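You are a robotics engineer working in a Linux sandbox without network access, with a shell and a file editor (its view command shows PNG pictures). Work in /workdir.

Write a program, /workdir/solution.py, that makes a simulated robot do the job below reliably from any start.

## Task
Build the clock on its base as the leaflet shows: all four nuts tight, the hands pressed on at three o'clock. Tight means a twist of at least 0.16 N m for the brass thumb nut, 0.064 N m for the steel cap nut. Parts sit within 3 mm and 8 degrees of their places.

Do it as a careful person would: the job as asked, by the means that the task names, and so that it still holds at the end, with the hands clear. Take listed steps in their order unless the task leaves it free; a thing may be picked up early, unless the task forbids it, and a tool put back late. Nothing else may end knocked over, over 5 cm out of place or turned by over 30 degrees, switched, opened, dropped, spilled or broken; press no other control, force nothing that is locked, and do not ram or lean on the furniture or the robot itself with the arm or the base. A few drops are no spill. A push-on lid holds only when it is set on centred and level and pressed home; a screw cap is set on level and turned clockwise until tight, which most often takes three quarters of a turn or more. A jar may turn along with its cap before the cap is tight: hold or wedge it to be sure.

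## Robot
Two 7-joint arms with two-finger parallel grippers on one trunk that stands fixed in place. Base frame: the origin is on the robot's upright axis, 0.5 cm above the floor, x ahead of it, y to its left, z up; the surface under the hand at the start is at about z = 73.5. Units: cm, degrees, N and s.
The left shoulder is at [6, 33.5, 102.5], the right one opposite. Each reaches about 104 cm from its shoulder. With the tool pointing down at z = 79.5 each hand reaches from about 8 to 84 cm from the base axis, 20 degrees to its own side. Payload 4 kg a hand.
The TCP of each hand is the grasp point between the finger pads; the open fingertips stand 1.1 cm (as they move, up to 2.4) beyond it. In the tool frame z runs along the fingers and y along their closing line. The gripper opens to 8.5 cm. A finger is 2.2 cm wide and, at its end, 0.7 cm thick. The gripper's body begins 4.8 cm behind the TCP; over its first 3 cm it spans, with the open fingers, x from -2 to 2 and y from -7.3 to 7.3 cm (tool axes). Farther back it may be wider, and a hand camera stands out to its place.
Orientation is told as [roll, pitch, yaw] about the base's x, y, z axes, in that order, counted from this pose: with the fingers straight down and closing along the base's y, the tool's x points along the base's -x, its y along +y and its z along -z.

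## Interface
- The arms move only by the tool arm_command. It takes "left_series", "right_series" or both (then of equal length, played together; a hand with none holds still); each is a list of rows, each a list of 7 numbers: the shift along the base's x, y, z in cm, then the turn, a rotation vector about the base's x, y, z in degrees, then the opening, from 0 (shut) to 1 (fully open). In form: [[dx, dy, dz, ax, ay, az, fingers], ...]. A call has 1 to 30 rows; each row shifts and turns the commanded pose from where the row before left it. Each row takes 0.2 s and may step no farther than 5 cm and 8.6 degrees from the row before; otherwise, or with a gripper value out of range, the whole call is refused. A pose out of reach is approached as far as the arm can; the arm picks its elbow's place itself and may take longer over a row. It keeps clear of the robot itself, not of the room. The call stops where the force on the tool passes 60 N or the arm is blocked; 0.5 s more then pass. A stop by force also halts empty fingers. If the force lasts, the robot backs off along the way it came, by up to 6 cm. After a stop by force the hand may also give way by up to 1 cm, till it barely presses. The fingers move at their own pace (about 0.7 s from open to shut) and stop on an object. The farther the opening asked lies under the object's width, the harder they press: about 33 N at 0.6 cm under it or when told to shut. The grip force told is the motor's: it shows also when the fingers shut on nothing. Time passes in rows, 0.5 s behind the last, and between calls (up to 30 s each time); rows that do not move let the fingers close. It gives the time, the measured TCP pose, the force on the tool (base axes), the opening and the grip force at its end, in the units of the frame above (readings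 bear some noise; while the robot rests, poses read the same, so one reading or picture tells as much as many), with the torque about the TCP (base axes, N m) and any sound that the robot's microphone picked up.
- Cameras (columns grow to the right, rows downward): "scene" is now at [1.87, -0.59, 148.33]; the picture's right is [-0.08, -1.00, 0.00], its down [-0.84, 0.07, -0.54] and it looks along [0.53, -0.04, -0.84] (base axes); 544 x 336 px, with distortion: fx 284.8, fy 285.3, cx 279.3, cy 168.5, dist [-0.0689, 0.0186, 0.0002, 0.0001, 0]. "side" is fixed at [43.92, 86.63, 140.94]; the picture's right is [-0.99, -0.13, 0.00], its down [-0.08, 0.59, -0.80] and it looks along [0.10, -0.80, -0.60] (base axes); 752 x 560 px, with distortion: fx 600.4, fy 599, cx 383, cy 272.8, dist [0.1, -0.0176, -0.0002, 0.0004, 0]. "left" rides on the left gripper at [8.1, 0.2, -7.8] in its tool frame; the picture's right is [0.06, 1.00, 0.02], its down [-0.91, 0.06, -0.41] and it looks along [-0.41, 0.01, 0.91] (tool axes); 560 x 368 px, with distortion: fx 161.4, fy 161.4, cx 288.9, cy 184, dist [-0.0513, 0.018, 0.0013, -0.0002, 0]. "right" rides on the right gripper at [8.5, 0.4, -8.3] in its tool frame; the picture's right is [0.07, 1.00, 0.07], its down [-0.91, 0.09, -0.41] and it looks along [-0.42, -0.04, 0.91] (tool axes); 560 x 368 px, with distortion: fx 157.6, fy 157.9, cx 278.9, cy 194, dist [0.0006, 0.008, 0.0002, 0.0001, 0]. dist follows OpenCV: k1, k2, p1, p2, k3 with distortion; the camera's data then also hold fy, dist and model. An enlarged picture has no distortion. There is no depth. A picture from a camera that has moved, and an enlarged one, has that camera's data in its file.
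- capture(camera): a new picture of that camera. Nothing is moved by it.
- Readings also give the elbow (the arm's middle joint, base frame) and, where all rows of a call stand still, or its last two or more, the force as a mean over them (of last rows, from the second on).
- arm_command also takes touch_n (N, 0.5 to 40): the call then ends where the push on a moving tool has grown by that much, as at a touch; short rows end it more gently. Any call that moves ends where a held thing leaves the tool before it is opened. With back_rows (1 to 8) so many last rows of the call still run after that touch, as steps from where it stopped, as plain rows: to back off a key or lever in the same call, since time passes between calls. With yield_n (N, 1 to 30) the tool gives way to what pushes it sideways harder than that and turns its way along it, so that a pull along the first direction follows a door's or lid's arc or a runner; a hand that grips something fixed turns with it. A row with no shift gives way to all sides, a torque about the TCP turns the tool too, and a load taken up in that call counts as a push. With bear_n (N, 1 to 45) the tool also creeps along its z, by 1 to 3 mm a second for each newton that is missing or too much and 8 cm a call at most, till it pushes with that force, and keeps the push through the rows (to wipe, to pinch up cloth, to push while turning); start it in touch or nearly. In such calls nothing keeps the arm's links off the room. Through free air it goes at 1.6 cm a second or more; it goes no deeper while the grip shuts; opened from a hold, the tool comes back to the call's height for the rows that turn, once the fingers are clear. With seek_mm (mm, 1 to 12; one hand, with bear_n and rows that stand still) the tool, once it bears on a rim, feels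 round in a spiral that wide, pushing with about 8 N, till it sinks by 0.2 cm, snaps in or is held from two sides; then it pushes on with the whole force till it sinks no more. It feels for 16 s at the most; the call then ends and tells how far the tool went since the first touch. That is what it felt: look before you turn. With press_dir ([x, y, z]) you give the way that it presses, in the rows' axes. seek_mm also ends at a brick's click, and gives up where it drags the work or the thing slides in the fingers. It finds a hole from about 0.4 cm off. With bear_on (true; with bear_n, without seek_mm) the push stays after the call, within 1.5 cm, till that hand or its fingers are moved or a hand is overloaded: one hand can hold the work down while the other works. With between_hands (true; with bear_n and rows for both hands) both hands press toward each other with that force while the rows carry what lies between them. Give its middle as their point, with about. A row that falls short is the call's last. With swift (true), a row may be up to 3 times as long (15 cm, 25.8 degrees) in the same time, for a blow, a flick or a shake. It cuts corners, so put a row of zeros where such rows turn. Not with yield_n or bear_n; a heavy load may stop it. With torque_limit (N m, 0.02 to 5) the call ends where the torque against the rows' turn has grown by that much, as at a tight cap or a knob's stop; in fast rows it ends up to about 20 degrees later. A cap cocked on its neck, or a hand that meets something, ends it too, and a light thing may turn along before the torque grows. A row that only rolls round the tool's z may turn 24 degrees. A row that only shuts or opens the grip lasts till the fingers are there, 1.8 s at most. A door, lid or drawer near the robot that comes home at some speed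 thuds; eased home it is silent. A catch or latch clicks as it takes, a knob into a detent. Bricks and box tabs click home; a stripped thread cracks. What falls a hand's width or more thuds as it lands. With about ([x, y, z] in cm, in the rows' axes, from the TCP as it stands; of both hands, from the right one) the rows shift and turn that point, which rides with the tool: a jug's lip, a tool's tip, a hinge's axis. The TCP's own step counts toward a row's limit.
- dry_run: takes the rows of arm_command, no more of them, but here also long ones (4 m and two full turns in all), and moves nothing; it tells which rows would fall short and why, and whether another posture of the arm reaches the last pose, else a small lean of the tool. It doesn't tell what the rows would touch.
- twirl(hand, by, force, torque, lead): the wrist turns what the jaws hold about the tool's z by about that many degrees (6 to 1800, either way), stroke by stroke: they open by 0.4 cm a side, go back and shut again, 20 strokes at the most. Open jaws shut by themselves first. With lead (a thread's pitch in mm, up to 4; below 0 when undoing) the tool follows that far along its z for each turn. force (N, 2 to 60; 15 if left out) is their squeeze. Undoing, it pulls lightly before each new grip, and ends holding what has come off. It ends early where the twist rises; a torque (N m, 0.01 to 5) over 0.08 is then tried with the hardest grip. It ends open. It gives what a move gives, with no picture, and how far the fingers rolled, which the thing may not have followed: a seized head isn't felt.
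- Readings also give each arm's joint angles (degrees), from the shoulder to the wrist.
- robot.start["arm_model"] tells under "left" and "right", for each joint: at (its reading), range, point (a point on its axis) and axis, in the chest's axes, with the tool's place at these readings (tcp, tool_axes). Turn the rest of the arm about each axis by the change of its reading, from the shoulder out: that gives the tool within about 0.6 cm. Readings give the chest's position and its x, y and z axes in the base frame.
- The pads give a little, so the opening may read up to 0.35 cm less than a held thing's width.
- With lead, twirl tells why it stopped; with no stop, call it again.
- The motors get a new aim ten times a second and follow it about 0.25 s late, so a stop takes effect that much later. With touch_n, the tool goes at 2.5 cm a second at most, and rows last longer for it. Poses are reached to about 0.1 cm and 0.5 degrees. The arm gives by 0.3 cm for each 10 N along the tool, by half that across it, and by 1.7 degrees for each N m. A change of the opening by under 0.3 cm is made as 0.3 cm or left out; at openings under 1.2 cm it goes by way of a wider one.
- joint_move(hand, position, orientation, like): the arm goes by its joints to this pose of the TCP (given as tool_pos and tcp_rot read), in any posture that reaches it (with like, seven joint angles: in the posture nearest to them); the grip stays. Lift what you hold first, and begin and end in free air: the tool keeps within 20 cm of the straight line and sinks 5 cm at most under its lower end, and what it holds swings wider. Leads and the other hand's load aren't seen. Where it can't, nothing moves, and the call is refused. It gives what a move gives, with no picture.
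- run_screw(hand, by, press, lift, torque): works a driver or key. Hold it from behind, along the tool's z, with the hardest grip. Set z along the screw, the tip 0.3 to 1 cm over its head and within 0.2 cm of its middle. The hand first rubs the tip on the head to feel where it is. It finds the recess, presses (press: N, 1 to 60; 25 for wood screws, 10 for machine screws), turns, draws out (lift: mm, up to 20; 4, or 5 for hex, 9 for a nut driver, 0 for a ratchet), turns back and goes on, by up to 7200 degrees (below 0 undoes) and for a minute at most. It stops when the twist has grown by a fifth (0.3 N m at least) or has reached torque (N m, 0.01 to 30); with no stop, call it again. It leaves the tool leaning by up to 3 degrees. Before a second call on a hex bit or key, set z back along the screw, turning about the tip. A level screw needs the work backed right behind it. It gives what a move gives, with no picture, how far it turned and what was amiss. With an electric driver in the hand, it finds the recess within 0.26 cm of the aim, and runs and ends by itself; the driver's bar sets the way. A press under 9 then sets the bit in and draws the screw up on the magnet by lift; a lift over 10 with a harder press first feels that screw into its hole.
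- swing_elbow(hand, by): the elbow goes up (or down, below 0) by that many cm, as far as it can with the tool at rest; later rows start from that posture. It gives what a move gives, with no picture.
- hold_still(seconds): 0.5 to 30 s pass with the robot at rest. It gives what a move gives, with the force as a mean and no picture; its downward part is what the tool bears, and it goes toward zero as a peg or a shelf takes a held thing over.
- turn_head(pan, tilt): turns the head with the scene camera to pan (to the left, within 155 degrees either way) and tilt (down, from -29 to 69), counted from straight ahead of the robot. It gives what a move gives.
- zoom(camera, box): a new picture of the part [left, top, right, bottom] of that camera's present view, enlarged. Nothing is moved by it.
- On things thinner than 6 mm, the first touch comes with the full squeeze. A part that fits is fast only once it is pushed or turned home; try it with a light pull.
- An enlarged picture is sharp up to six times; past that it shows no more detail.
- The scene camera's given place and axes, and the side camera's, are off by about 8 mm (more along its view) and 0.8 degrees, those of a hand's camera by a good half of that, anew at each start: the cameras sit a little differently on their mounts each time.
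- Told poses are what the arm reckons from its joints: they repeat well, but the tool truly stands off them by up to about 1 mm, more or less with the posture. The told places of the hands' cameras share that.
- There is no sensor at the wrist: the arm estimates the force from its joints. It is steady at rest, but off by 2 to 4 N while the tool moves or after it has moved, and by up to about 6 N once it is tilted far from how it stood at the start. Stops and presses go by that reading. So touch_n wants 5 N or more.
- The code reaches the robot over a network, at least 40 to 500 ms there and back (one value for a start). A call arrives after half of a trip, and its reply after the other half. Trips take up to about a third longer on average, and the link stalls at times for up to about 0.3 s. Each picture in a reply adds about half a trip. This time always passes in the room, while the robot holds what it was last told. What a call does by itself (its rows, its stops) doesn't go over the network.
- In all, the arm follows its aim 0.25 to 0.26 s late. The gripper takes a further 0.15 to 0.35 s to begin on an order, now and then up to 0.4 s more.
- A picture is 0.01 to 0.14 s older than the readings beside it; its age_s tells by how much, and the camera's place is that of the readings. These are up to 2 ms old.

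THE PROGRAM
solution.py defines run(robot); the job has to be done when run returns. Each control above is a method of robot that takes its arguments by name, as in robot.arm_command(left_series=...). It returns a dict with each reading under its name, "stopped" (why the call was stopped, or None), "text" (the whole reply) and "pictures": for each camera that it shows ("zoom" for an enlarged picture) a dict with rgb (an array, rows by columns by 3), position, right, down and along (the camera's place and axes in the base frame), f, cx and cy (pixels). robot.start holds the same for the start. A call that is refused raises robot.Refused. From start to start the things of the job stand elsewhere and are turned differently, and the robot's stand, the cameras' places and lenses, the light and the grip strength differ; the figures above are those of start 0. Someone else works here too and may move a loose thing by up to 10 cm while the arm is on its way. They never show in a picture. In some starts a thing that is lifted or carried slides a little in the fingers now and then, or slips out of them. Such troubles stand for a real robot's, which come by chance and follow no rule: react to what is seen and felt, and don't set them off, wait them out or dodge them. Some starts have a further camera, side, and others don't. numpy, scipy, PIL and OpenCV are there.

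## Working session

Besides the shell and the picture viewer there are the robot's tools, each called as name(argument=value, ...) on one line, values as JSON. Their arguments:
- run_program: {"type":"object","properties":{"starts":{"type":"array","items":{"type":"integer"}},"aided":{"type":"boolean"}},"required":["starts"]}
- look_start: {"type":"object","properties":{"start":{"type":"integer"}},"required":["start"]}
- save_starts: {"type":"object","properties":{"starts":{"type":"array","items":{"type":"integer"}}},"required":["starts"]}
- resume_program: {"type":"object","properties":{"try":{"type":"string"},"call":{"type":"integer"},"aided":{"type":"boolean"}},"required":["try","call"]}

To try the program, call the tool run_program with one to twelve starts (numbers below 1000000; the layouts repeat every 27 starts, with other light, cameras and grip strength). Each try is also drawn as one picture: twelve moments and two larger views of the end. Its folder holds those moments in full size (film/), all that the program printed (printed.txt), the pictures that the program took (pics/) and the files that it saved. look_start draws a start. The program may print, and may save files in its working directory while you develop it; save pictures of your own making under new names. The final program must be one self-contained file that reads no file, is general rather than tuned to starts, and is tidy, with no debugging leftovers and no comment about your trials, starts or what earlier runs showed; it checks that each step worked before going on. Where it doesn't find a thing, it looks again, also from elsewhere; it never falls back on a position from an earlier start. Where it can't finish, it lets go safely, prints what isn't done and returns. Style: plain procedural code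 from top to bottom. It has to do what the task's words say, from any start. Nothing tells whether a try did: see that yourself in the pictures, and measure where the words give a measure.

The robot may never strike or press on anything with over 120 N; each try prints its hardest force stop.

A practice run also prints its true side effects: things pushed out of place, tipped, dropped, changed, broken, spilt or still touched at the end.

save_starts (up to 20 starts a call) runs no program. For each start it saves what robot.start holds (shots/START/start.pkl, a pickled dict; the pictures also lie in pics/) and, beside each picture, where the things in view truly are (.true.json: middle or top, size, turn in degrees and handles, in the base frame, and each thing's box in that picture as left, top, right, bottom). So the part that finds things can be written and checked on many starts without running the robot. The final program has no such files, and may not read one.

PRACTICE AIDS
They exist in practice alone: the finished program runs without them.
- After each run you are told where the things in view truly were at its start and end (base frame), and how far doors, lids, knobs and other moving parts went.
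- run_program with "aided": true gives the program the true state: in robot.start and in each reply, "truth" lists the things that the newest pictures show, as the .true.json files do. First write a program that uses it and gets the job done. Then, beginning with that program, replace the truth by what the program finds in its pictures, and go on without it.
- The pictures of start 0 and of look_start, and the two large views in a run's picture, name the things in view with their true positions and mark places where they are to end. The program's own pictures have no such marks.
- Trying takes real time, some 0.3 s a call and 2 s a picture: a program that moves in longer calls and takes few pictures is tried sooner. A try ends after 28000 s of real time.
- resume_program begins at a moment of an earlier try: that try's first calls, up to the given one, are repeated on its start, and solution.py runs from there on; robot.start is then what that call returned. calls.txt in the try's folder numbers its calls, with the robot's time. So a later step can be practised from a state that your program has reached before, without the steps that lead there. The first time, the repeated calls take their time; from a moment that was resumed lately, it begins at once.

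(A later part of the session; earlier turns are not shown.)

View /tmp/a.png

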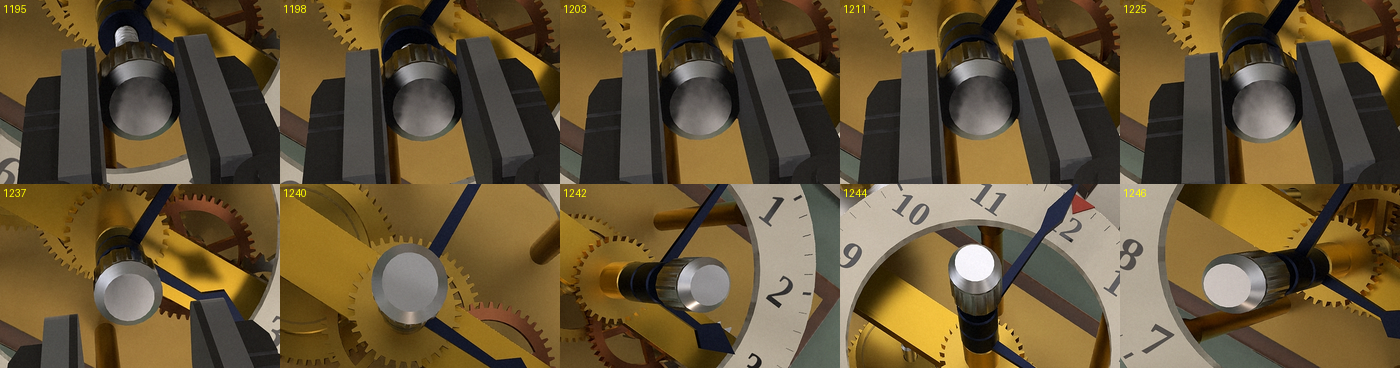

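```bash
cd /workdir && cat > solution.py <<'E'
def run(robot):
    r = robot.start
    print(r['text'][:900])
    r = robot.capture(camera='right')
    for cam in ('left','right'):
        r = robot.capture(camera=cam)
        for t in r.get('truth', []):
            s=str(t)
            if 'cap' in s or 'base' in s: print(cam, s[:400])
E
cat src/10_motion.py
```

```text
# ---------------------------------------------------------------- arms

def tool_axes(heading, tilt, roll=0.0):
    """Tool axes as columns: the camera's side faces `heading`, and the fingers lean that way by `tilt`."""
    lean = rodrigues([0, -np.radians(tilt), 0]) @ rodrigues([np.radians(roll), 0, 0])
    return about_z(heading) @ lean @ np.diag([1.0, -1, -1])


def azimuth(hand, p):
    return bearing(np.asarray(p)[:2] - SHOULDER[hand][:2])


def tool_angles(hand, p, axes):
    """Heading, tilt and roll, with the heading counted on the side that the wrist can turn through."""
    heading, pitch, roll = Rotation.from_matrix(axes @ np.diag([1.0, -1, -1])).as_euler('ZYX', degrees=True)
    ahead = azimuth(hand, p - WRIST * axes[:, 2])
    return np.array([ahead + wrap(heading - ahead), -pitch, roll])


def posture(hand, p, axes):
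    """Elbow-up joint angles for a tool pose, and the wrist's distance from the shoulder."""
    z = axes[:, 2]
    wrist = p - WRIST * z - SHOULDER[hand]
    span = norm(wrist)
    d = np.clip(span, UPPER_ARM - FOREARM + 0.1, UPPER_ARM + FOREARM - 0.01)
    turn = np.arctan2(wrist[1], wrist[0])
    rise = np.arcsin(wrist[2] / span) + np.arccos((UPPER_ARM ** 2 + d * d - FOREARM ** 2) / (2 * UPPER_ARM * d))
    bend = np.arccos((d * d - UPPER_ARM ** 2 - FOREARM ** 2) / (2 * UPPER_ARM * FOREARM))
    plane = about_z(np.degrees(turn)) @ rodrigues([0, np.pi / 2 - rise + bend, 0])
    m = plane.T @ axes @ np.diag([-1.0, -1, 1])
    side = SIDE[hand]
    joints = [-side * turn, np.pi / 2 - rise, 0, bend, side * np.arctan2(m[1, 2], m[0, 2]),
              np.arccos(np.clip(m[2, 2], -1, 1)), side * np.arctan2(m[2, 1], -m[2, 0])]
    return np.degrees(joints), span


def strain(hand, p, axes):
    """How awkward a tool pose is for the arm; infinite where it is out of reach."""
    q, span = posture(hand, p, axes)
    from_other = min(norm((point - SHOULDER[hand] * [1, -1, 1])[:2]) for point in (p, p - WRIST * axes[:, 2]))
    if not (29 < span < 72.6 and 14 < q[5] < 112 and abs(q[4]) < 125 and abs(q[6]) < 165 and abs(q[0]) < 120
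            and from_other > 19):
        return np.inf
    over = [(span - 69) / 4, (38 - span) / 8, (28 - q[5]) / 12, (abs(q[4]) - 80) / 40, (abs(q[6]) - 100) / 60,
            (30 - from_other) / 6]
    return sum(max(0.0, x) ** 2 for x in over)


def tool(job, hand):
    turn = Rotation.from_euler('xyz', job.reading[hand + '_tcp_rot'], degrees=True).as_matrix()
    return np.array(job.reading[hand + '_tool_pos'], float), turn @ TOOL_DOWN


def send(job, hand, steps, **options):
    """Plays rows of shifts and turns at the present opening; tells why they stopped, if they did."""
    rows = [[float(x) for x in step] + [float(job.opening[hand] / WIDEST)] for step in steps]
    for first in range(0, len(rows), 30):
        job.reading = job.robot.arm_command(**{hand + '_series': rows[first:first + 30]}, **options)
        job.heard += ''.join(row for row in job.reading['text'].splitlines() if row.startswith('heard'))
        if job.reading['stopped'] or 'out of reach' in job.reading['text']:
            return job.reading['stopped'] or 'out of reach'
    return None


def grip(job, hand, opening):
    job.opening[hand] = min(opening, WIDEST)
    send(job, hand, [STILL])
    return job.reading[hand + '_opening']


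def path(hand, start, goal, pace=4.5):
    """Tool poses, a row apart, from one pose to another; the wrist goes straight, but in an arc round the shoulder."""
    first, last = tool_angles(hand, *start), tool_angles(hand, *goal)
    wrists = np.array([(p - WRIST * axes[:, 2] - SHOULDER[hand])[:2] for p, axes in (start, goal)])

    def at(part):
        axes, shares = tool_axes(*(first + part * (last - first))), np.array([1 - part, part])
        out = max(norm(shares @ wrists), min(46, shares @ norm(wrists, axis=1)))
        wrist = out * about_z(shares @ bearing(wrists.T))[:2, 0]
        return np.append((SHOULDER[hand] + WRIST * axes[:, 2])[:2] + wrist, shares @ [start[0][2], goal[0][2]]), axes

    count = int(norm(last - first) / 8) + 1
    while True:
        poses = [at(k / count) for k in range(count + 1)]
        excess = (norm(np.reshape(rows_through(poses), (-1, 2, 3)), axis=2) / [pace, 8.3]).max()
        if excess <= 1:
            return poses[1:]
        count = int(count * excess) + 1


def rows_through(poses):
    return [[*(b[0] - a[0]), *Rotation.from_matrix(b[1] @ a[1].T).as_rotvec(degrees=True)]
            for a, b in zip(poses, poses[1:])]


def move(job, hand, *goals, pace=4.5, **options):
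    poses = [tool(job, hand)]
    for goal in goals:
        poses += path(hand, poses[-1], goal, pace)
    return send(job, hand, rows_through(poses) + [STILL], **options)


def shift_by(job, hand, shift, pace=1.5, **options):
    count = int(norm(shift) / pace) + 1
    return send(job, hand, [[*(shift / count), 0, 0, 0]] * count + [STILL], **options)


def joint_move(job, hand, p, axes):
    """Goes by the joints to a pose, elbow up; tells whether there was a way."""
    turn = Rotation.from_matrix(axes @ TOOL_DOWN).as_euler('xyz', degrees=True)
    with suppress(job.robot.Refused):
        job.reading = job.robot.joint_move(hand=hand, position=p.tolist(), orientation=turn.tolist(),
                                           like=posture(hand, p, axes)[0].tolist())
        return True
    return False


def park_pose(job, hand):
    """Where the hand waits: out to its side, and farther round if the work lies that way."""
    side = SIDE[hand]
    turn = side * np.clip(52 + side * bearing(job.base[0]), 72, 112)
    return SHOULDER[hand] + about_z(turn) @ [44, 0, 4], tool_axes(turn - 22 * side, 0)
```

resume_program(try="041_start356", call=1209, aided=true)

```text
start 356: the program ran to its end; ended at 1914 s after 3 calls; force stops 0; side effects: ck finial is still touched; picture: runs/042_start356/film.png
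truly, at the start (base frame, cm): clock base middle [78.2, -9.7, 79.4], turned -112.0 degrees; spring barrel middle [61.7, 20.0, 74.1], turned -16.0 degrees; centre wheel middle [87.8, 18.7, 75.1], turned 13.0 degrees; copper third wheel middle [66.3, 31.5, 74.4], turned 170.0 degrees; steel escape wheel middle [58.1, 28.5, 74.3], turned -75.0 degrees; black anchor middle [54.0, -37.7, 73.9], turned 95.0 degrees; brass bridge middle [53.7, -8.9, 74.6], turned 81.0 degrees; clock bell middle [71.3, 19.1, 74.2], turned 69.0 degrees; small hour wheel middle [75.1, 36.6, 73.9], turned 176.0 degrees; dial ring middle [73.4, -36.2, 73.9], turned -85.0 degrees; brass thumb nut middle [55.2, -26.7, 73.7], turned -35.0 degrees; brass thumb nut middle [49.8, -28.1, 73.7], turned 106.0 degrees; brass thumb nut middle [60.5, -46.6, 73.7], turned -30.0 degrees; short hour hand middle [61.6, -38.2, 73.6], turned 84.0 degrees; long minute hand middle [46.1, -49.0, 73.6], turned 67.0 degrees; steel cap nut middle [55.1, 7.9, 73.8], turned -86.0 degrees
truly, at the end (base frame, cm): clock base middle [78.1, -9.6, 79.4], turned -112.0 degrees; spring barrel middle [79.7, -5.5, 76.5], turned 11.0 degrees; centre wheel middle [78.1, -9.6, 77.5], turned 2.0 degrees; copper third wheel middle [76.8, -13.0, 78.8], turned -150.0 degrees; steel escape wheel middle [75.6, -16.0, 79.3], turned -67.0 degrees; black anchor middle [74.6, -18.4, 79.7], turned -107.0 degrees; brass bridge middle [78.1, -9.6, 81.0], turned 69.0 degrees; clock bell middle [86.6, -1.7, 78.7], turned 97.0 degrees; small hour wheel middle [78.1, -9.6, 82.0], turned 118.0 degrees; dial ring middle [78.1, -9.6, 81.7], turned -112.0 degrees; brass thumb nut middle [73.8, -20.6, 81.8], turned -55.0 degrees; brass thumb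 nut middle [82.5, 1.4, 81.8], turned 165.0 degrees; brass thumb nut middle [86.6, -1.7, 80.3], turned 53.0 degrees; short hour hand middle [77.3, -11.6, 83.3], turned -112.0 degrees; long minute hand middle [81.1, -10.8, 84.2], turned -112.0 degrees; steel cap nut middle [78.1, -9.6, 86.0], turned -102.0 degrees
time: 1913.7
left_tool_pos: [19.58, 75.1, 106.42]
left_tcp_rot: [0.1, -0.1, -130.3]
left_force: [0.5, 1.3, 0.5]
left_mean force: [0.49, 1.48, 0.37]
left_moment: [0.08, -0.09, 0.2]
left_opening: 8.52
left_grasp_force: 0.0
left_joint angles: [-60.6, 18.5, 16.7, 81.3, -5.3, 81.2, 27.7]
left_elbow: [12.1, 45.01, 142.28]
right_tool_pos: [77.81, -9.85, 88.23]
right_tcp_rot: [0.1, 12.5, -162.4]
right_force: [3.4, 2.5, 6.8]
right_mean force: [1.07, 0.26, 7.63]
right_moment: [-0.13, -0.27, 0.05]
right_opening: 1.77
right_grasp_force: 42.4
right_joint angles: [9.9, 66.2, -35.4, 32.1, 34.4, 74.6, -10.6]
right_elbow: [43.9, -27.0, 119.8]
right joints allow a turn about the tool's z of: [170.0, -190.0]
the right tool went since the first touch: [-0.04, -0.02, -0.04]
chest position: [-0.01, 0.02, 102.48]
chest axes: [[1.0, 0.0, 0.0001], [0.0, 1.0, -0.0001], [-0.0001, 0.0001, 1.0]]
head pan, tilt: [-7.
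left {'name': 'clock base', 'centre': [78.1, -9.6, 79.4], 'size': [29.0, 17.5, 12.6], 'yaw': -112.0, 'tilt': 0, 'foot_top_z': [73.1, 85.7]}
left {'name': 'steel escape wheel', 'centre': [75.6, -16.0, 79.3], 'size': [3.5, 3.5, 2.4], 'yaw': -67.0, 'tilt': 1, 'foot_top_z': [78.1, 80.5]}
left {'name': 'steel cap nut', 'centre': [78.1, -9.6, 86.0], 'size': [1.8, 1.8, 1.4], 'yaw': -102.0, 'tilt': 0, 'foot_top_z': [85.3, 86.7]}
right {'name': 'clock base', 'centre': [78.1, -9.6, 79.4], 'size': [29.0, 17.5, 12.6], 'yaw': -112.0, 'tilt': 0, 'foot_top_z': [73.1, 85.7]}
right {'name': 'steel escape wheel', 'centre': [75.6, -16.0, 79.3], 'size': [3.5, 3.5, 2.4], 'yaw': -67.0, 'tilt': 1, 'foot_top_z': [78.1, 80.5]}
right {'name': 'steel cap nut', 'centre': [78.1, -9.6, 86.0], 'size': [1.8, 1.8, 1.4], 'yaw': -102.0, 'tilt': 0, 'foot_top_z': [85.3, 86.7]}
```

```bash
cd /workdir && cp dev/final_041.py solution.py && cat src/00_head.py src/05_geometry.py && sed -n 1,140p src/07_kit.py
```

```text
from collections import namedtuple
from contextlib import suppress
from functools import lru_cache
from itertools import combinations, product
from types import SimpleNamespace

import cv2
import numpy as np
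from numpy.linalg import norm
from scipy.ndimage import maximum_filter1d
from scipy.optimize import least_squares
from scipy.spatial import ConvexHull
from scipy.spatial.distance import cdist
from scipy.spatial.transform import Rotation

UP = np.array([0.0, 0.0, 1.0])
LEVEL = np.eye(3)
STILL = [0.0] * 6
NO_LOAD = np.zeros((1, 3))
TOOL_DOWN = np.diag([-1.0, 1.0, -1.0])
SIDE = {'left': 1, 'right': -1}
SHOULDER = {hand: np.array([6.0, 33.3 * side, 102.5]) for hand, side in SIDE.items()}
UPPER_ARM, FOREARM, WRIST, WIDEST = 42.07, 31.43, 30.95, 8.5


# ---------------------------------------------------------------- geometry

def about_z(deg):
    c, s = np.cos(np.radians(deg)), np.sin(np.radians(deg))
    return np.array([[c, -s, 0], [s, c, 0], [0, 0, 1.0]])


def rodrigues(vector):
    return cv2.Rodrigues(np.asarray(vector, float))[0]


def wrap(deg):
    return (deg + 180) % 360 - 180


def bearing(vector):
    return np.degrees(np.arctan2(vector[1], vector[0]))


def lean_of(axes):
    return np.degrees(np.arccos(np.clip(axes[2, 2], -1, 1)))


def chain(first, second):
    """A pose is (position, axes as columns); this gives `second`, told in the frame `first`, in the outer frame."""
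    return first[0] + first[1] @ second[0], first[1] @ second[1]


def inverse(pose):
    return -pose[1].T @ pose[0], pose[1].T


def shifted(pose, shift):
    return pose[0] + shift, pose[1]


def turned(pose, deg):
    return pose[0], about_z(deg) @ pose[1]


def upright(pose):
    return pose[0], about_z(bearing(pose[1][:, 0]))


def placed(pose, points):
    return np.asarray(points, float) @ pose[1].T + pose[0]


def circle(radius, z, count=24, middle=(0, 0)):
    """Points on a level circle, each followed by its tangent."""
    a = (np.arange(count) + 0.5) * 2 * np.pi / count
    return np.column_stack([middle[0] + radius * np.cos(a), middle[1] + radius * np.sin(a), np.full(count, z),
                            -np.sin(a), np.cos(a), np.zeros(count)])


def line(a, b, count):
    a, b = np.array(a, float), np.array(b, float)
    along = (np.arange(count)[:, None] + 0.5) / count
    return np.hstack([a + (b - a) * along, np.tile((b - a) / norm(b - a), (count, 1))])


def mirrored(corners, z, step):
    """Points on a level polyline and on its mirror image across the x axis."""
    half = np.vstack([line((*a, z), (*b, z), max(1, round(norm(np.subtract(a, b)) / step)))
                      for a, b in zip(corners, corners[1:])])
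    return np.vstack([half, half * [1, -1, 1, 1, -1, 1]])


def rectangle(x, y, z, step):
    return mirrored([(x, 0), (x, y), (-x, y), (-x, 0)], z, step)


def grid(middle, half_x, half_y, step):
    """Level points round a middle, as rows by columns by 3."""
    x, y = np.meshgrid(*[np.arange(-half, half + 1e-6, step) for half in (half_x, half_y)], indexing='ij')
    return np.stack([x, y, 0 * x], -1) + middle


# ---------------------------------------------------------------- the kit (cm)

COLOURS = ['brass', 'copper', 'steel', 'black', 'hole', 'pale', 'not_brass', 'not_black', 'not_pale']
BORE, COUNTERSINK = 0.335, 0.46


def shape(edges, drums=(), turns=(0,), **patches):
    """What a thing looks like: sharp edges, cylinders along z (x, y, radius, bottom, top) and coloured points.

    `turns` are the directions to try when looking for it; the first colour is its main one."""
    return SimpleNamespace(edges=np.vstack(edges), drums=np.array(drums, float).reshape(-1, 5),
                           stances=[(np.zeros(3), about_z(turn)) for turn in turns],
                           patches=[(8 + COLOURS.index(name), np.vstack(points)[:, :3])
                                    for name, points in patches.items()])


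def stances_of(form, leans, step, axis=(0, 1, 0)):
    """Poses in which a shape stands on the level zero, leant by each of these angles and turned every way."""
    turns = [about_z(turn) @ rodrigues(np.radians(lean) * np.array(axis))
             for lean in leans for turn in range(0, 360, 360 if form.round and lean % 180 == 0 else step)]
    return [(-UP * (form.edges[:, :3] @ axes[2]).min(), axes) for axes in turns]


def fallen_shape(kind, leans, step, edges, drums=(), axis=(0, 1, 0)):
    """A part's shape with its underside added, and the poses that it can rest in, by itself or propped up."""
    top = SHAPES[kind]
    form = shape([top.edges, *edges], [*top.drums, *drums])
    form.patches, form.round = top.patches[:1], len(top.stances) == 1
    form.stances = stances_of(form, leans, step, axis)
    form.propped = stances_of(form, *((range(15, 180, 15), 20) if form.round else ((-32, -16, 16, 32), step)))
    return form


def fallen_wheel(kind, leans, level, inner):
    edges = [circle(COUNTERSINK, 0, 32), circle(BORE, 0.12, 32), circle(inner, level - 0.3, 64),
             circle(inner + 0.38, level - 0.3, 23)]
    drums = [(0, 0, 0.62, 0.12, level), (0, 0, inner + 0.38, level - 0.3, level)]
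    return fallen_shape(kind, (0, *leans, 180), 12, edges, drums)


def fallen_hand(kind):
    return fallen_shape(kind, (0, 90, -90, 180), 4, [circle(BORE, 0), circle(0.75, 0, 32)], axis=(1, 0, 0))


def wheel_shape(height, level, inner, metal):
    edges = [circle(BORE, height, 32), circle(0.62, height - 0.06, 32), circle(0.78, level + 0.13, 16),
             circle(inner, level, 64), circle(inner + 0.38, level, 23)]
    return shape(edges, [(0, 0, 0.62, level + 0.13, height - 0.06)], **{metal: [circle(inner + 0.18, level)]},
                 hole=[circle(0.1, height, 4)])


def hand_shape(neck, wide, half_width, tip):
    blade = [(0.8, 0.22), (neck, 0.15), (wide, half_width), (tip, 0)]
    inside = [circle(0.55, 0.9, 8), line((0.8, 0, 0.1), (tip - 0.4, 0, 0.1), 16),
              circle(0.6 * half_width, 0.1, 6, (wide + 0.1, 0))]
    beside = [(1.8, 0.6), (neck, 0.55), (wide, half_width + 0.35), (tip + 0.6, 0.05)]
    return shape([circle(BORE, 0.9), circle(0.75, 0.85, 32), mirrored(blade, 0.15, 0.15)], [(0, 0, 0.75, 0, 0.85)],
                 range(0, 360, 4), black=inside, not_black=[mirrored(beside, 0.1, 0.3)])


def leaflet_border(inset):
    """The A3 leaflet stands on its long edge and leans back along x."""
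    border = rectangle(14.85 - inset, 21 - inset, 0, 1.5) + [14.85, 0, 0, 0, 0, 0]
    return (border.reshape(-1, 3) @ rodrigues([0, np.radians(62), 0])).reshape(-1, 6)


# Pins of the base: x, y, tip, shoulder, radius under the shoulder. x points to three o'clock, y to twelve.
PINS = {
    'centre': (0, 0, 12.55, 2.45, 0.45), 'barrel': (-4.45, 0, 5.3, 2.4, 0.45), 'third': (3.64, 0, 7.5, 4.4, 0.45),
    'escape': (6.9, 0, 7.5, 4.95, 0.45), 'anchor': (9.9, 0, 7.5, 5.85, 0.45), 'bell': (-10.5, 5.0, 8.2, 6.3, 0.58),
    'three': (11.8, 0, 9.5, 7.55, 0.58), 'nine': (-11.8, 0, 9.5, 7.55, 0.58),
    'one': (3.3, 5.7, 8.87, 7.9, 0.47), 'five': (3.3, -5.7, 8.87, 7.9, 0.47),
    'seven': (-3.3, -5.7, 8.87, 7.9, 0.47), 'eleven': (-3.3, 5.7, 8.87, 7.9, 0.47),
}
PLATE = 2.25
PITCH = 0.1
HANDS = ('hour hand', 'minute hand')
POINTERS = ('anchor', *HANDS)
TRAIN = ('centre wheel', 'third wheel', 'escape wheel')
THREAD = 0.6
TWIST = {'thumb nut': 0.16, 'cap nut': 0.064}
ANCHOR_ARM = [(-0.15, 0.66), (0.21, 2.34), (1.3, 2.32), (1.54, 1.86), (0.59, 1.9), (0.41, 0.52)]

# Each shape has its origin at the foot of its axis.
SHAPES = {
    'base': shape([rectangle(13.3, 7.55, PLATE, 0.6)],
                  [(x, y, r, PLATE, shoulder) for x, y, _, shoulder, r in PINS.values() if shoulder > 3],
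                  range(0, 180, 4), brass=[rectangle(12.6, 6.9, PLATE, 2), rectangle(8, 3, PLATE, 3)],
                  not_brass=[rectangle(14, 8.2, 2, 2)]),
    'leaflet': shape([leaflet_border(0)], (), range(-90, 91, 2), pale=[leaflet_border(0.4)],
                     not_pale=[leaflet_border(-1.5)]),
    'pin': shape([circle(0.19, 0), circle(0.295, -0.11)], [(0, 0, 0.295, -0.7, -0.11)]),
    'barrel': shape([circle(BORE, 2, 48), circle(2.27, 2), circle(2.39, 2), circle(2.63, 2, 32),
                     circle(2.71, 1.92, 32), circle(3.55, 0.35, 29), circle(3.85, 0.3, 29)],
                    [(0, 0, 2.71, 0.35, 1.92)], brass=[circle(1.2, 2), circle(2, 2)], hole=[circle(0.1, 2, 4)]),
    'centre wheel': wheel_shape(4.0, 2.6, 2.38, 'brass'),
    'third wheel': wheel_shape(2.6, 1.24, 1.97, 'copper'),
    'escape wheel': wheel_shape(2.4, 1.21, 1.29, 'steel'),
    'anchor': shape([circle(BORE, 1.5), circle(0.65, 1.45, 32), mirrored(ANCHOR_ARM, 0.3, 0.12)],
                    [(0, 0, 0.65, 0, 1.45)], range(0, 360, 6),
                    black=[circle(0.45, 1.4, 6), mirrored([(0, 0.6), (0.3, 2.1), (1.3, 2.1)], 0.2, 0.25)],
                    not_black=[mirrored([(1.1, 0.9), (1.1, 1.4)], 0.2, 0.2),
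                               mirrored([(-0.6, 1.2), (-0.2, 2.8), (1.6, 2.8)], 0.2, 0.4)]),
    'anchor arms': shape([mirrored([(0, 1.36), *ANCHOR_ARM[1:5], (0.52, 1.36)], 0.3, 0.12)],
                         black=[mirrored([(0.3, 1.5), (0.4, 2.1), (1.3, 2.1)], 0.3, 0.25)]),
    'bell': shape([circle(0.35, 2.1, 48), circle(2.1, 1.55, 32), circle(2.4, 0.75, 32)], [(0, 0, 2.4, 0, 0.75)],
                  steel=[circle(0.7, 2.05, 8), circle(1.3, 1.8, 12)], hole=[circle(0.1, 2.1, 4)]),
    'bridge': shape([rectangle(13.1, 1.1, 0.5, 0.5)] + [circle(BORE, 0.5, 24, (x, 0)) for x in (-11.8, 0, 11.8)],
                    (), range(0, 180, 2), brass=[rectangle(12.7, 0.65, 0.5, 1.5)],
                    not_brass=[rectangle(13.9, 1.9, 0.3, 1.5)]),
    'thumb nut': shape([circle(BORE, 1.1), circle(1.1, 1.1, 48)], [(0, 0, 1.1, 0, 1.1)],
                       brass=[circle(0.75, 1.1, 12)], not_brass=[circle(1.55, 0.5)], hole=[circle(0.1, 1.1, 4)]),
    'hour wheel': shape([circle(BORE, 1.6, 32), circle(0.7, 1.6), circle(0.75, 1.55), circle(1.56, 0.3, 47)],
                        [(0, 0, 0.75, 0.3, 1.55)], brass=[circle(1.25, 0.3)], hole=[circle(0.1, 1.6, 4)]),
    'dial': shape([circle(7.82, 1.5, 96), circle(5.33, 1.5, 72)], pale=[circle(5.7, 1.5), circle(7.4, 1.5)],
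                  not_pale=[circle(4.4, 1.5), circle(8.7, 1.5)]),
    'hour hand': hand_shape(3.1, 3.7, 0.62, 5.05),
    'minute hand': hand_shape(4.5, 5.35, 0.38, 7.15),
    'cap nut': shape([circle(0.65, 1.4, 40), circle(0.9, 1.11, 32)], [(0, 0, 0.9, 0, 1.11)],
                     steel=[circle(0.1, 1.4, 4), circle(0.4, 1.4, 6)]),
}
FALLEN = {
    'barrel': fallen_shape('barrel', (0, 14, 180), 30, [circle(BORE, 0, 48), circle(3.55, 0, 59), circle(3.85, 0, 59)],
                           [(0, 0, 3.55, 0, 0.3)]),
    'centre wheel': fallen_wheel('centre wheel', (25, 46, 148), 2.6, 2.38),
    'third wheel': fallen_wheel('third wheel', (29, 143), 1.24, 1.97),
    'escape wheel': fallen_wheel('escape wheel', (37, 135), 1.21, 1.29),
    'anchor': fallen_shape('anchor', (0, -90, 127, 180), 8, [circle(COUNTERSINK, 0), mirrored(ANCHOR_ARM, 0, 0.12)]),
    'bell': fallen_shape('bell', (0, 20, 110, 180), 20, [circle(2.4, 0, 48), circle(2.15, 0, 48)],
                         [(0, 0, 2.1, 0.75, 1.55)]),
    'bridge': fallen_shape('bridge', (0, 4, 9), 2, []),
    'thumb nut': fallen_shape('thumb nut', (0, 90), 12, [circle(BORE, 0), circle(1.1, 0, 48)]),
    'hour wheel': fallen_shape('hour wheel', (0, 125, 180), 15, [circle(BORE, 0, 32), circle(1.56, 0, 47)],
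                               [(0, 0, 1.56, 0, 0.3)]),
    'dial': fallen_shape('dial', (0, 6, 12), 45, [circle(0.5, 0, 1)]),
    'hour hand': fallen_hand('hour hand'),
    'minute hand': fallen_hand('minute hand'),
    'cap nut': fallen_shape('cap nut', (0, 90, 180), 12, [circle(BORE, 0), circle(0.85, 0.03, 40)]),
}
SMALL_PARTS = ['barrel', 'centre wheel', 'third wheel', 'hour wheel', 'minute hand', 'hour hand', 'anchor',
```

```bash
cd /workdir && cat dev/n.sh; for r in runs/035_* runs/036_* runs/037_*; do echo -n "$r: "; awk '/== cap nut/{f=1} f' $r/printed.txt | grep -E "gate|lowered" | cut -c1-60 | tr '\n' '|'; echo; done
```

```text
#!/bin/bash
# n.sh RUN START [grep pattern] [from call] [to call]
awk -v a=${4:-0} -v b=${5:-99999} '/^#/{n=substr($1,2)+0} n>=a&&n<=b' /workdir/runs/$(printf %03d $1)_start$2/notes.txt | grep -E "${3:-.}" | sed -e 's/  */ /g; s/\([^0-9]\)0\./\1./g; s/ t[0-9]* / /' | cut -c1-${W:-140}
runs/035_start295: 
runs/035_start320: 
runs/035_start321: 
runs/035_start322: 
runs/035_start324: 
runs/035_start325: 
runs/035_start326: 
runs/035_start327: 
runs/035_start328: 
runs/035_start329: 
runs/035_start330: 
runs/035_start331: 
runs/036_start332: 
runs/036_start333: 
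runs/036_start334: 
runs/036_start335: 
runs/036_start336: 
runs/036_start337: 
runs/036_start338: 
runs/036_start339: 
runs/036_start340: 
runs/036_start341: 
runs/036_start342: 
runs/036_start343: 
runs/037_start26: 
runs/037_start344: 
runs/037_start345: 
runs/037_start346: 
runs/037_start347: 
runs/037_start348: 
runs/037_start349: 
runs/037_start351: 
runs/037_start352: 
runs/037_start353: 
runs/037_start354: 
runs/037_start355: 
```

```bash
cd /workdir && sed -n 140,200p src/07_kit.py; for r in runs/035_* runs/036_* runs/037_*; do echo -n "${r#runs/}: "; awk '/== cap nut/{f=1} f' $r/notes.txt | grep -E "gate|lowered" | sed -e 's/  */ /g; s/\([^0-9]\)0\./\1./g; s/ t[0-9]* / /; s/^#[0-9]* //; s/\[.*//' | tr '\n' '|'; echo; done
```

```text
SMALL_PARTS = ['barrel', 'centre wheel', 'third wheel', 'hour wheel', 'minute hand', 'hour hand', 'anchor',
               'thumb nut', 'escape wheel', 'bell', 'cap nut']

# A part's height, its width where it is gripped, and how far the fingers reach down from its top.
GRIPS = {
    'barrel': (2.0, 5.45, 1.3), 'centre wheel': (4.0, 1.25, 1.0), 'third wheel': (2.6, 1.25, 1.0),
    'escape wheel': (2.4, 1.25, 0.95), 'anchor': (1.5, 1.25, 1.0), 'bell': (2.1, 4.8, 1.9), 'bridge': (0.5, 2.2, 0.75),
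    'thumb nut': (1.1, 2.2, 0.85), 'hour wheel': (1.6, 1.5, 1.05), 'dial': (1.5, 2.5, 0.9),
    'hour hand': (0.9, 1.45, 0.62), 'minute hand': (0.9, 1.45, 0.62), 'cap nut': (1.4, 1.8, 1.1),
}

# The point by which a fallen part is gripped in order to right it, and its width there.
SIDE_GRIPS = {
    'barrel': ((0, 0, 0.17), 7.3), 'centre wheel': ((0, 0, 2.45), 5.65), 'third wheel': ((0, 0, 1.1), 4.85),
    'escape wheel': ((0, 0, 1.06), 3.45), 'anchor': ((0.7, 0, 0.15), 4.68), 'bell': ((0, 0, 0.5), 4.8),
    'thumb nut': ((0, 0, 0.55), 2.2), 'hour wheel': ((0, 0, 0.15), 3.25), 'hour hand': ((0, 0, 0.62), 1.45),
    'minute hand': ((0, 0, 0.62), 1.45), 'cap nut': ((0, 0, 0.6), 1.8),
}

# Parts that have to be held sideways on, and by how much their bores let them lean for the sake of the arm's reach.
LEANS = {'anchor': (0, 4, -4, 8, -8), 'bridge': (0, 3, -3, 5.5, -5.5)}

# The leaflet's steps: the part, its pin and direction, the height of its foot when it is home and when it meets
# the pin, and how far it may slide home by itself.
Step = namedtuple('Step', 'kind pin direction home entry fall')
STEPS = [
    Step('barrel', 'barrel', 0, 2.35, 5.3, 2.1), Step('centre wheel', 'centre', 0, 2.43, 12.55, 2.1),
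    Step('third wheel', 'third', 0, 4.43, 7.5, 2.1), Step('escape wheel', 'escape', 0, 4.95, 7.5, 1.4),
    Step('anchor', 'anchor', 180, 5.85, 7.5, 0.7), Step('bell', 'bell', 0, 4.4, 6.3, 1.4),
    Step('bridge', 'centre', 0, 7.57, 12.55, 0.7), Step('thumb nut', 'three', 0, 8.07, 9.5, 0),
    Step('thumb nut', 'nine', 0, 8.07, 9.5, 0), Step('thumb nut', 'bell', 0, 6.5, 8.2, 0),
    Step('hour wheel', 'centre', 0, 8.07, 12.55, 2.1), Step('dial', 'centre', 0, 7.9, 8.95, 0),
    Step('hour hand', 'centre', 0, 9.75, 12.55, 0), Step('minute hand', 'centre', 90, 10.65, 12.55, 0),
    Step('cap nut', 'centre', 0, 11.55, 12.55, 0),
]


def form_of(kind, pose):
    return SHAPES[kind] if lean_of(pose[1]) < 15 else FALLEN[kind]


def steadied(kind, pose, axes, limit):
    """The pose without its lean from these axes, if that is too small to trust. The bridge's roll hardly shows."""
    local = axes.T @ pose[1]
    lean = np.degrees(norm(local[2, :2] * [1, 0.12 if kind == 'bridge' else 1]))
    if local[2, 2] < 0 or lean > (1.2 if kind in ('bridge', 'dial') else limit):
        return pose
    return pose[0], axes @ about_z(bearing(local[:, 0]))


def middle_of(kind, pose):
    return placed(pose, FALLEN[kind].edges[:, :3].mean(0))


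class GiveUp(Exception):
    """The job cannot go on."""


035_start295: gate 0 -.41 |lowered .65 0 |
035_start320: gate 0 -.21 |gate 1 -.22 |gate 2 -.22 |lowered .8 0 |
035_start321: gate 0 -.36 |lowered .74 0 |
035_start322: gate 0 -.31 |lowered .65 0 |
035_start324: gate 0 -.33 |lowered .77 0 |
035_start325: gate 0 -.45 |lowered .65 0 |
035_start326: gate 0 -.29 |gate 1 -.28 |lowered .81 0 |
035_start327: gate 0 -.34 |lowered .75 0 |
035_start328: gate 0 -.4 |lowered .7 0 |
035_start329: gate 0 -.27 |gate 1 -.28 |lowered .82 0 |
035_start330: gate 0 -.38 |lowered .72 0 |
035_start331: gate 0 -.21 |gate 1 -.22 |lowered .88 0 |
036_start332: gate 0 -.33 |lowered .77 0 |
036_start333: gate 0 -.19 |gate 1 -.49 |lowered .61 0 |
036_start334: gate 0 -.39 |lowered .7 0 |
036_start335: gate 0 -.35 |lowered .75 0 |
036_start336: gate 0 -.35 |lowered .75 0 |
036_start337: gate 0 -.34 |lowered .76 0 |
036_start338: gate 0 -.41 |lowered .69 0 |
036_start339: gate 0 -.42 |lowered .68 0 |
036_start340: gate 0 -.37 |lowered .72 0 |
036_start341: gate 0 -.35 |lowered .75 0 |
036_start342: gate 0 -.39 |lowered .71 0 |
036_start343: gate 0 -.28 |gate 1 -.28 |lowered .8 0 |
037_start26: 
037_start344: 
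037_start345: 
037_start346: 
037_start347: 
037_start348: 
037_start349: 
037_start351: 
037_start352: 
037_start353: 
037_start354: 
037_start355: awk: fatal: cannot open file `runs/037_start26/notes.txt' for reading: No such file or directory
awk: fatal: cannot open file `runs/037_start344/notes.txt' for reading: No such file or directory
awk: fatal: cannot open file `runs/037_start345/notes.txt' for reading: No such file or directory
awk: fatal: cannot open file `runs/037_start346/notes.txt' for reading: No such file or directory
awk: fatal: cannot open file `runs/037_start347/notes.txt' for reading: No such file or directory
awk: fatal: cannot open file `runs/037_start348/notes.txt' for reading: No such file or directory
awk: fatal: cannot open file `runs/037_start349/notes.txt' for reading: No such file or directory
awk: fatal: cannot open file `runs/037_start351/notes.txt' for reading: No such file or directory
awk: fatal: cannot open file `runs/037_start352/notes.txt' for reading: No such file or directory
awk: fatal: cannot open file `runs/037_start353/notes.txt' for reading: No such file or directory
awk: fatal: cannot open file `runs/037_start354/notes.txt' for reading: No such file or directory
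awk: fatal: cannot open file `runs/037_start355/notes.txt' for reading: No such file or directory
```

```bash
cd /workdir && W=260 dev/n.sh 35 320 . | awk '/== cap nut/{f=1} f' | head -40; cat dev/wrap.py; cat src/30_base.py
```

```text
#918 == cap nut centre direct left .85 [ . -. .] [-21.29 -. ] 1.8 3.2
#922 spot cap nut .6 off [ .15 -.09 .01] tilt 0
#926 inspect cap nut .63 off [ .15 -.06 .11] tilt 0 lean .0
#929 take cap nut [ .05 . -.07] 1.8 False
#931 in hand cap nut .61 [.08 .01 . ] lean .14 off [ .2 -.03 .24] tilt 0 1.8
#940 locate 7 [.01 .01 .01] [ .07 -.08 .01] off [.04 .01 . ] tilt 0
#941 in hand cap nut .63 [-. -.01 . ] lean .22 off [ .17 -.06 .15] tilt 0 1.8
#944 in hand cap nut .68 [-.03 -.01 -. ] lean .14 off [ .16 -.04 .21] tilt 0 1.8
#945 settle 1 .01 .0
#946 gate 0 -.21 [3.2, -.3, 4.7]
#948 in hand cap nut .64 [ .03 -. -. ] lean .4 off [ .15 -.02 .24] tilt 0 1.8
#950 settle 2 .03 .0
#953 >> ['the left tool went since the first touch: [.02, -.04, .0]']
#953 gate 1 -.22 [3.3, 2.0, 7.3]
#955 in hand cap nut .67 [.01 .02 . ] lean .54 off [ .18 -.04 .23] tilt 0 1.8
#959 settle 4 .04 .0
#961 >> ['the left tool went since the first touch: [.13, .03, .01]', 'stopped in row 3 (left hand): it sank and bears again, or is held from two sides; the commanded pose']
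#961 gate 2 -.22 [.0, .1, -.8]
#963 lowered .8 0 [.3, -.3, -.5] 1.75
#969 seated cap nut 2 .54 [.03 .01 .6 ] -.0 true off [ .04 .01 -.65] tilt 0
#969 strokes left -.0 [. . 2.74] 113.8 252.0
#979 locate 5 [.01 .02 .57] [.03 .03 .02] off [ .07 -.07 .02] tilt 0
#982 settle 1 .05 -.0
#983 stroke 252 252 1.75 [-3.9, -.1, 2.4] 41.9
#984 twist -.04
#985 settle 0 .03 -.0
#986 stroke 252 252 1.75 [-5.7, .2, .9] 42.4
#987 twist -.05
#990 settle 2 .06 -.0
#991 stroke 252 252 1.75 [-1.7, -.1, 1.3] 41.5
#992 twist -.05
#993 settle 0 .01 -.0
#994 stroke 252 252 1.8 [-5.1, .1, .7] 42.1
#995 twist .01
#997 settle 1 .02 -.0
#998 stroke 252 252 1.75 [-.6, -2.2, 3.1] 41.3
#999 twist -.04
#1001 settle 1 .05 -.0
#1002 stroke 252 253 1.75 [-2.0, -.7, 1.0] 41.2
#1003 twist .08


# ======== dev wrapper
import pickle as _pk, traceback as _tb, time as _tm
np.set_printoptions(precision=2, suppress=True, linewidth=200)
_KIND = {'spring barrel':'barrel','centre wheel':'centre wheel','copper third wheel':'third wheel','steel escape wheel':'escape wheel','black anchor':'anchor','clock bell':'bell','small hour wheel':'hour wheel','brass thumb nut':'thumb nut','short hour hand':'hour hand','long minute hand':'minute hand','steel cap nut':'cap nut','brass bridge':'bridge','dial ring':'dial','clock base':'base'}
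_NOTES = []; _KEPT = []
def note(*a, keep=None):
    _NOTES.append('#%d t%.0f ' % (LOGGED.n, LOGGED.t) + ' '.join(str(round(float(x), 2) if isinstance(x, (float, np.floating)) else x) for x in a))
    if keep is not None: _KEPT.append((LOGGED.n, a[0], keep))
def _tpose(t):
    k = _KIND[t['name']]; yaw = t['yaw'] + {'anchor': 180, 'minute hand': 90}.get(k, 0); off = {'anchor': .43, 'hour hand': 2.13, 'minute hand': 3.2}.get(k, 0)
    return np.r_[t['centre'][:2], t['foot_top_z'][0]] - about_z(yaw)[:, 0] * off, yaw, t['tilt']
def off_truth(job, kind, pose):
    T = [_tpose(t) for t in LOGGED.truth if _KIND.get(t['name']) == kind]
    if not T: return '-'
    p, yaw, tilt = min(T, key=lambda t: norm(t[0] - pose[0]))
    return 'off %s %s tilt %s' % (pose[0] - p, round(wrap(bearing(pose[1][:, 0]) - yaw), 1) if len(like_poses(kind, pose)) < 3 else '', tilt)
def snapshot(job):
    d = {k: v for k, v in vars(job).items() if k not in ('robot', 'reading', 'lenses')}
    d['reading'] = {k: v for k, v in job.reading.items() if k not in ('pictures', 'truth')}
    d['lenses'] = {c: SimpleNamespace(**{k: x for k, x in vars(v).items() if k not in ('rgb', 'clear', 'gx', 'gy', 'layers')}) for c, v in job.lenses.items()}
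    return _pk.dumps(d)
class _Logged:
    def __init__(s, robot):
        s.r = robot; s.start = robot.start; s.Refused = robot.Refused; s.log = []; s.n = 0; s.t = 0; s.truth = []; s.add('start', {}, robot.start)
    def add(s, name, k, r):
        d = dict(r); d['pictures'] = {c: {a: b for a, b in p.items() if a != 'rgb'} for c, p in r.get('pictures', {}).items()}
        s.log.append((name, k, d)); s.t = r.get('time', s.t)
        if d['pictures']: s.truth = r.get('truth') or []
    def __getattr__(s, name):
        def f(**k):
            try: r = getattr(s.r, name)(**k)
            except s.Refused as e:
                note('REFUSED', name, e); raise
            s.n += 1; s.add(name, k, r)
            if name not in ('capture', 'zoom'):
                ex = [l[:100] for l in r['text'].split('\n') if not l.startswith(('left_', 'right_', 'time', 'chest', 'head')) and 'joints allow' not in l and 'as was asked' not in l and 'amount asked' not in l]
                if ex: note('  >>', ex)
            return r
        return f
_run = run
def run(robot):
    global LOGGED
    LOGGED = w = _Logged(robot); t = _tm.time(); c = _tm.process_time()
    try: _run(w)
    except Exception: note(_tb.format_exc())
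    note('calls', w.n, 'real', round(_tm.time() - t), 'cpu', round(_tm.process_time() - c))
    _pk.dump(w.log, open('log.pkl', 'wb')); _pk.dump(_KEPT, open('kept.pkl', 'wb')); open('notes.txt', 'w').write('\n'.join(_NOTES) + '\n')
# ---------------------------------------------------------------- the base and the cameras' mounts

def pin_tip(base, name):
    return placed(base, PINS[name][:3])


def sight_pins(job, hand, base, names, reach):
    """The tips of these pins that the hand's camera shows clearly, as (view, name, pixel)."""
    tips = np.array([pin_tip(base, name) for name in names]).reshape(-1, 3)
    sightings = []
    for view, group in close_ups(job, hand, tips, 0.8 + reach):
        for k in group:
            if sample(view.clear, project(view, tips[k] + circle(0.5, 0, 8)[:, :3])).min() > 0.5:
                _, pose = search(view, SHAPES['pin'], (tips[k], LEVEL), reach, 50)
                score, pose = refine([view], SHAPES['pin'], pose, [0.1, 0.1] + [1e-4] * 4, (2, 1.5, 1))
                if score > 0.4:
                    sightings.append((camera_of(view), names[k], project(view, pose[0])))
    return sightings


def adjust(sightings, mount, base, mount_doubt, base_doubt):
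    """The camera mount and base pose that explain the sightings best, and each sighting's miss in cm."""
    def state(x):
        return mount + x[:6], (base[0] + x[6:9], about_z(x[9]) @ base[1])

    def misses(x):
        new_mount, new_base = state(x)
        views = {id(view): mounted(view, new_mount) for view, _, _ in sightings}
        return np.array([(project(views[id(view)], pin_tip(new_base, name)) - pixel)
                         / pixels_per_cm(view, pin_tip(base, name)) for view, name, pixel in sightings])

    doubt = np.concatenate([mount_doubt, base_doubt])
    x = np.zeros(10)
    for tolerance in (1.0, 0.2, 0.07, 0.05):
        weight = 1 / np.hypot(1, norm(misses(x), axis=1, keepdims=True) / tolerance)
        x = least_squares(lambda y: np.append(misses(y) * weight / 0.04, y / doubt), x, x_scale=doubt).x
    return *state(x), norm(misses(x), axis=1)


MOUNT_DOUBT = np.array([0.5, 0.5, 0.5, 0.012, 0.012, 0.012])


def apparent_base(view, base, reach, turns):
    """The base's (score, pose) as this view shows it, whatever the error of the camera's place."""
    form = SHAPES['base']
    starts = ranked(search(view, form, shifted(turned(base, turn), UP * rise), reach, 5)
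                    for turn in turns for rise in np.arange(-2.8, 2.9, 0.7))
    fits = [refine([view], form, pose, [1, 1, 1, 0.02, 0.02, 0.03], (3, 2, 1.5, 1.2, 1)) for _, pose in starts[:8]]
    return max(fits, key=lambda result: result[0] * search(view, form, result[1], 0, 5)[0])


def mount_from(view, apparent, true):
    """The mount with which a thing that appears at one pose is seen at its true one."""
    shift, turn = chain(chain(inverse(view.told), chain(true, inverse(apparent))), (view.origin, view.axes))
    return np.append(shift, Rotation.from_matrix(turn).as_rotvec())


def balance(job, camera, view, base):
    """Takes out the camera's colour cast by the brass of the base's plate."""
    red, green, _ = np.median(sample(view.rgb, project(view, placed(base, SHAPES['base'].patches[0][1]))), 0) + 1
    job.reds[camera] = float(np.clip(job.reds[camera] * 1.26 * green / red, 0.8, 1.25))


def find_base(job):
    """The base's pose by the scene camera, though maybe the wrong way round."""
    for pan in (0, 30, -30, 60, -60):
        cells = grid([60, 0, job.base[0][2]], 32, 48, 8).reshape(-1, 3) @ about_z(bearing(job.base[0]) + pan).T
        score, pose = best_of(scan(look_round(job, pan), SHAPES['base'], cells, 5))
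        if pose:
            view = look_at(job, 'scene', bulk('base', pose), 6)
            score, pose = best_of(apparent_base(view, turned(pose, half), 4, (-3, 0, 3)) for half in (0, 180))
        if score > 0.5:
            balance(job, 'scene', view, pose)
            return upright(pose)
    raise GiveUp('the base is not to be seen')


def lookout(job, hand, point, turn, tilt, offset=(0, 0)):
    """(cost, tool pose) for looking down at a point of the table from about this far beyond it and to its left."""
    ahead, best = azimuth(hand, point), (np.inf, park_pose(job, hand))
    options = product(range(-36, 16, 2), range(0, 50, 5), (0, 60, -60, 120, -120))
    for cost, out, lean, swing in sorted((0.3 * abs(out) + 0.1 * abs(tilt - lean) + abs(swing) / 15, out, lean, swing)
                                         for out, lean, swing in options):
        if cost >= best[0]:
            break
        axes = tool_axes(ahead - turn * SIDE[hand] + swing, lean)
        eye = point + about_z(ahead) @ [offset[0] + out, offset[1], 0]
        pose = np.append((eye - axes @ job.brackets[hand][0])[:2], job.base[0][2] + 21 - lean / 25), axes
        cost += strain(hand, *pose)
        if cost < best[0]:
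            view = lens(job, hand, pose)
            askance = max(0.0, norm(project(view, point) - view.middle) / view.focal[0] - 0.6)
            cost += 9 * (askance + crowding(room(job.leaflet, pose, WIDEST))) + 20 * screened(job, view, point)
            best = cheapest([best, (cost, pose)])
    return best


def overview(job, hand, turn, tilt):
    """Brings the hand's camera over the base; gives the sightings of its pins once its way round is known."""
    cost, station = lookout(job, hand, job.base[0], turn, tilt)
    if cost == np.inf:
        return []
    travel(job, hand, station)
    view = look_at(job, hand, bulk('base', job.base), 5)
    _, seen = apparent_base(view, job.base, 5, range(-5, 6))
    sightings = [sight_pins(job, hand, (seen[0], seen[1] @ about_z(half)), list(PINS), 0.3) for half in job.ways_round]
    counts = [len(found) for found in sightings]
    if max(counts) >= 5:
        balance(job, hand, view, seen)
    if max(counts) >= 9 and np.ptp(counts) >= 3:
        job.base, job.ways_round = turned(job.base, job.ways_round[np.argmax(counts)]), (0,)
    return max(sightings, key=len) if len(job.ways_round) == 1 else []


def calibrate(job, hand):
    """Finds how the hand's camera truly sits, and the base with it, from five views of the pins; false if it can't."""
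    sightings = []
    for turn, tilt in 2 * ((-100, 5), (-45, 25), (0, 45), (45, 25), (100, 5)):
        found = overview(job, hand, turn, tilt)
        if len(found) >= 5:
            sightings.append(found)
            job.mounts[hand], job.base, misses = adjust(sum(sightings, []), np.zeros(6), job.base, MOUNT_DOUBT,
                                                        [3, 3, 3, 5])
            note('calibrate', hand, len(found), job.mounts[hand] * [1, 1, 1, 57, 57, 57], job.base[0], np.percentile(misses, [50, 90]))
            if len(sightings) >= 5 and np.median(misses) < 0.07:
                return True
    return False


def follow_base(job):
    """Finds the base again by the scene camera, in case it has been moved."""
    view = look_at(job, 'scene', bulk('base', job.base), 12)
    score, pose = best_of(apparent_base(view, (place, job.base[1]), 5, range(-30, 31, 3))
                          for place in grid(job.base[0], 8, 8, 8).reshape(-1, 3))
    note('follow', score, pose[0] - job.base[0])
    if score > 0.4 and norm(bulk('base', upright(pose)) - bulk('base', job.base), axis=1).max() > 0.7:
        job.base = at_height(view, project(view, pose[0]), job.base[0][2]), upright(pose)[1]


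def align_scene_camera(job):
    view = look_at(job, 'scene', bulk('base', job.base), 6)
    score, apparent = apparent_base(view, job.base, 4, (-2, 0, 2))
    if score > 0.5:
        job.mounts['scene'] = mount_from(view, apparent, job.base)
```

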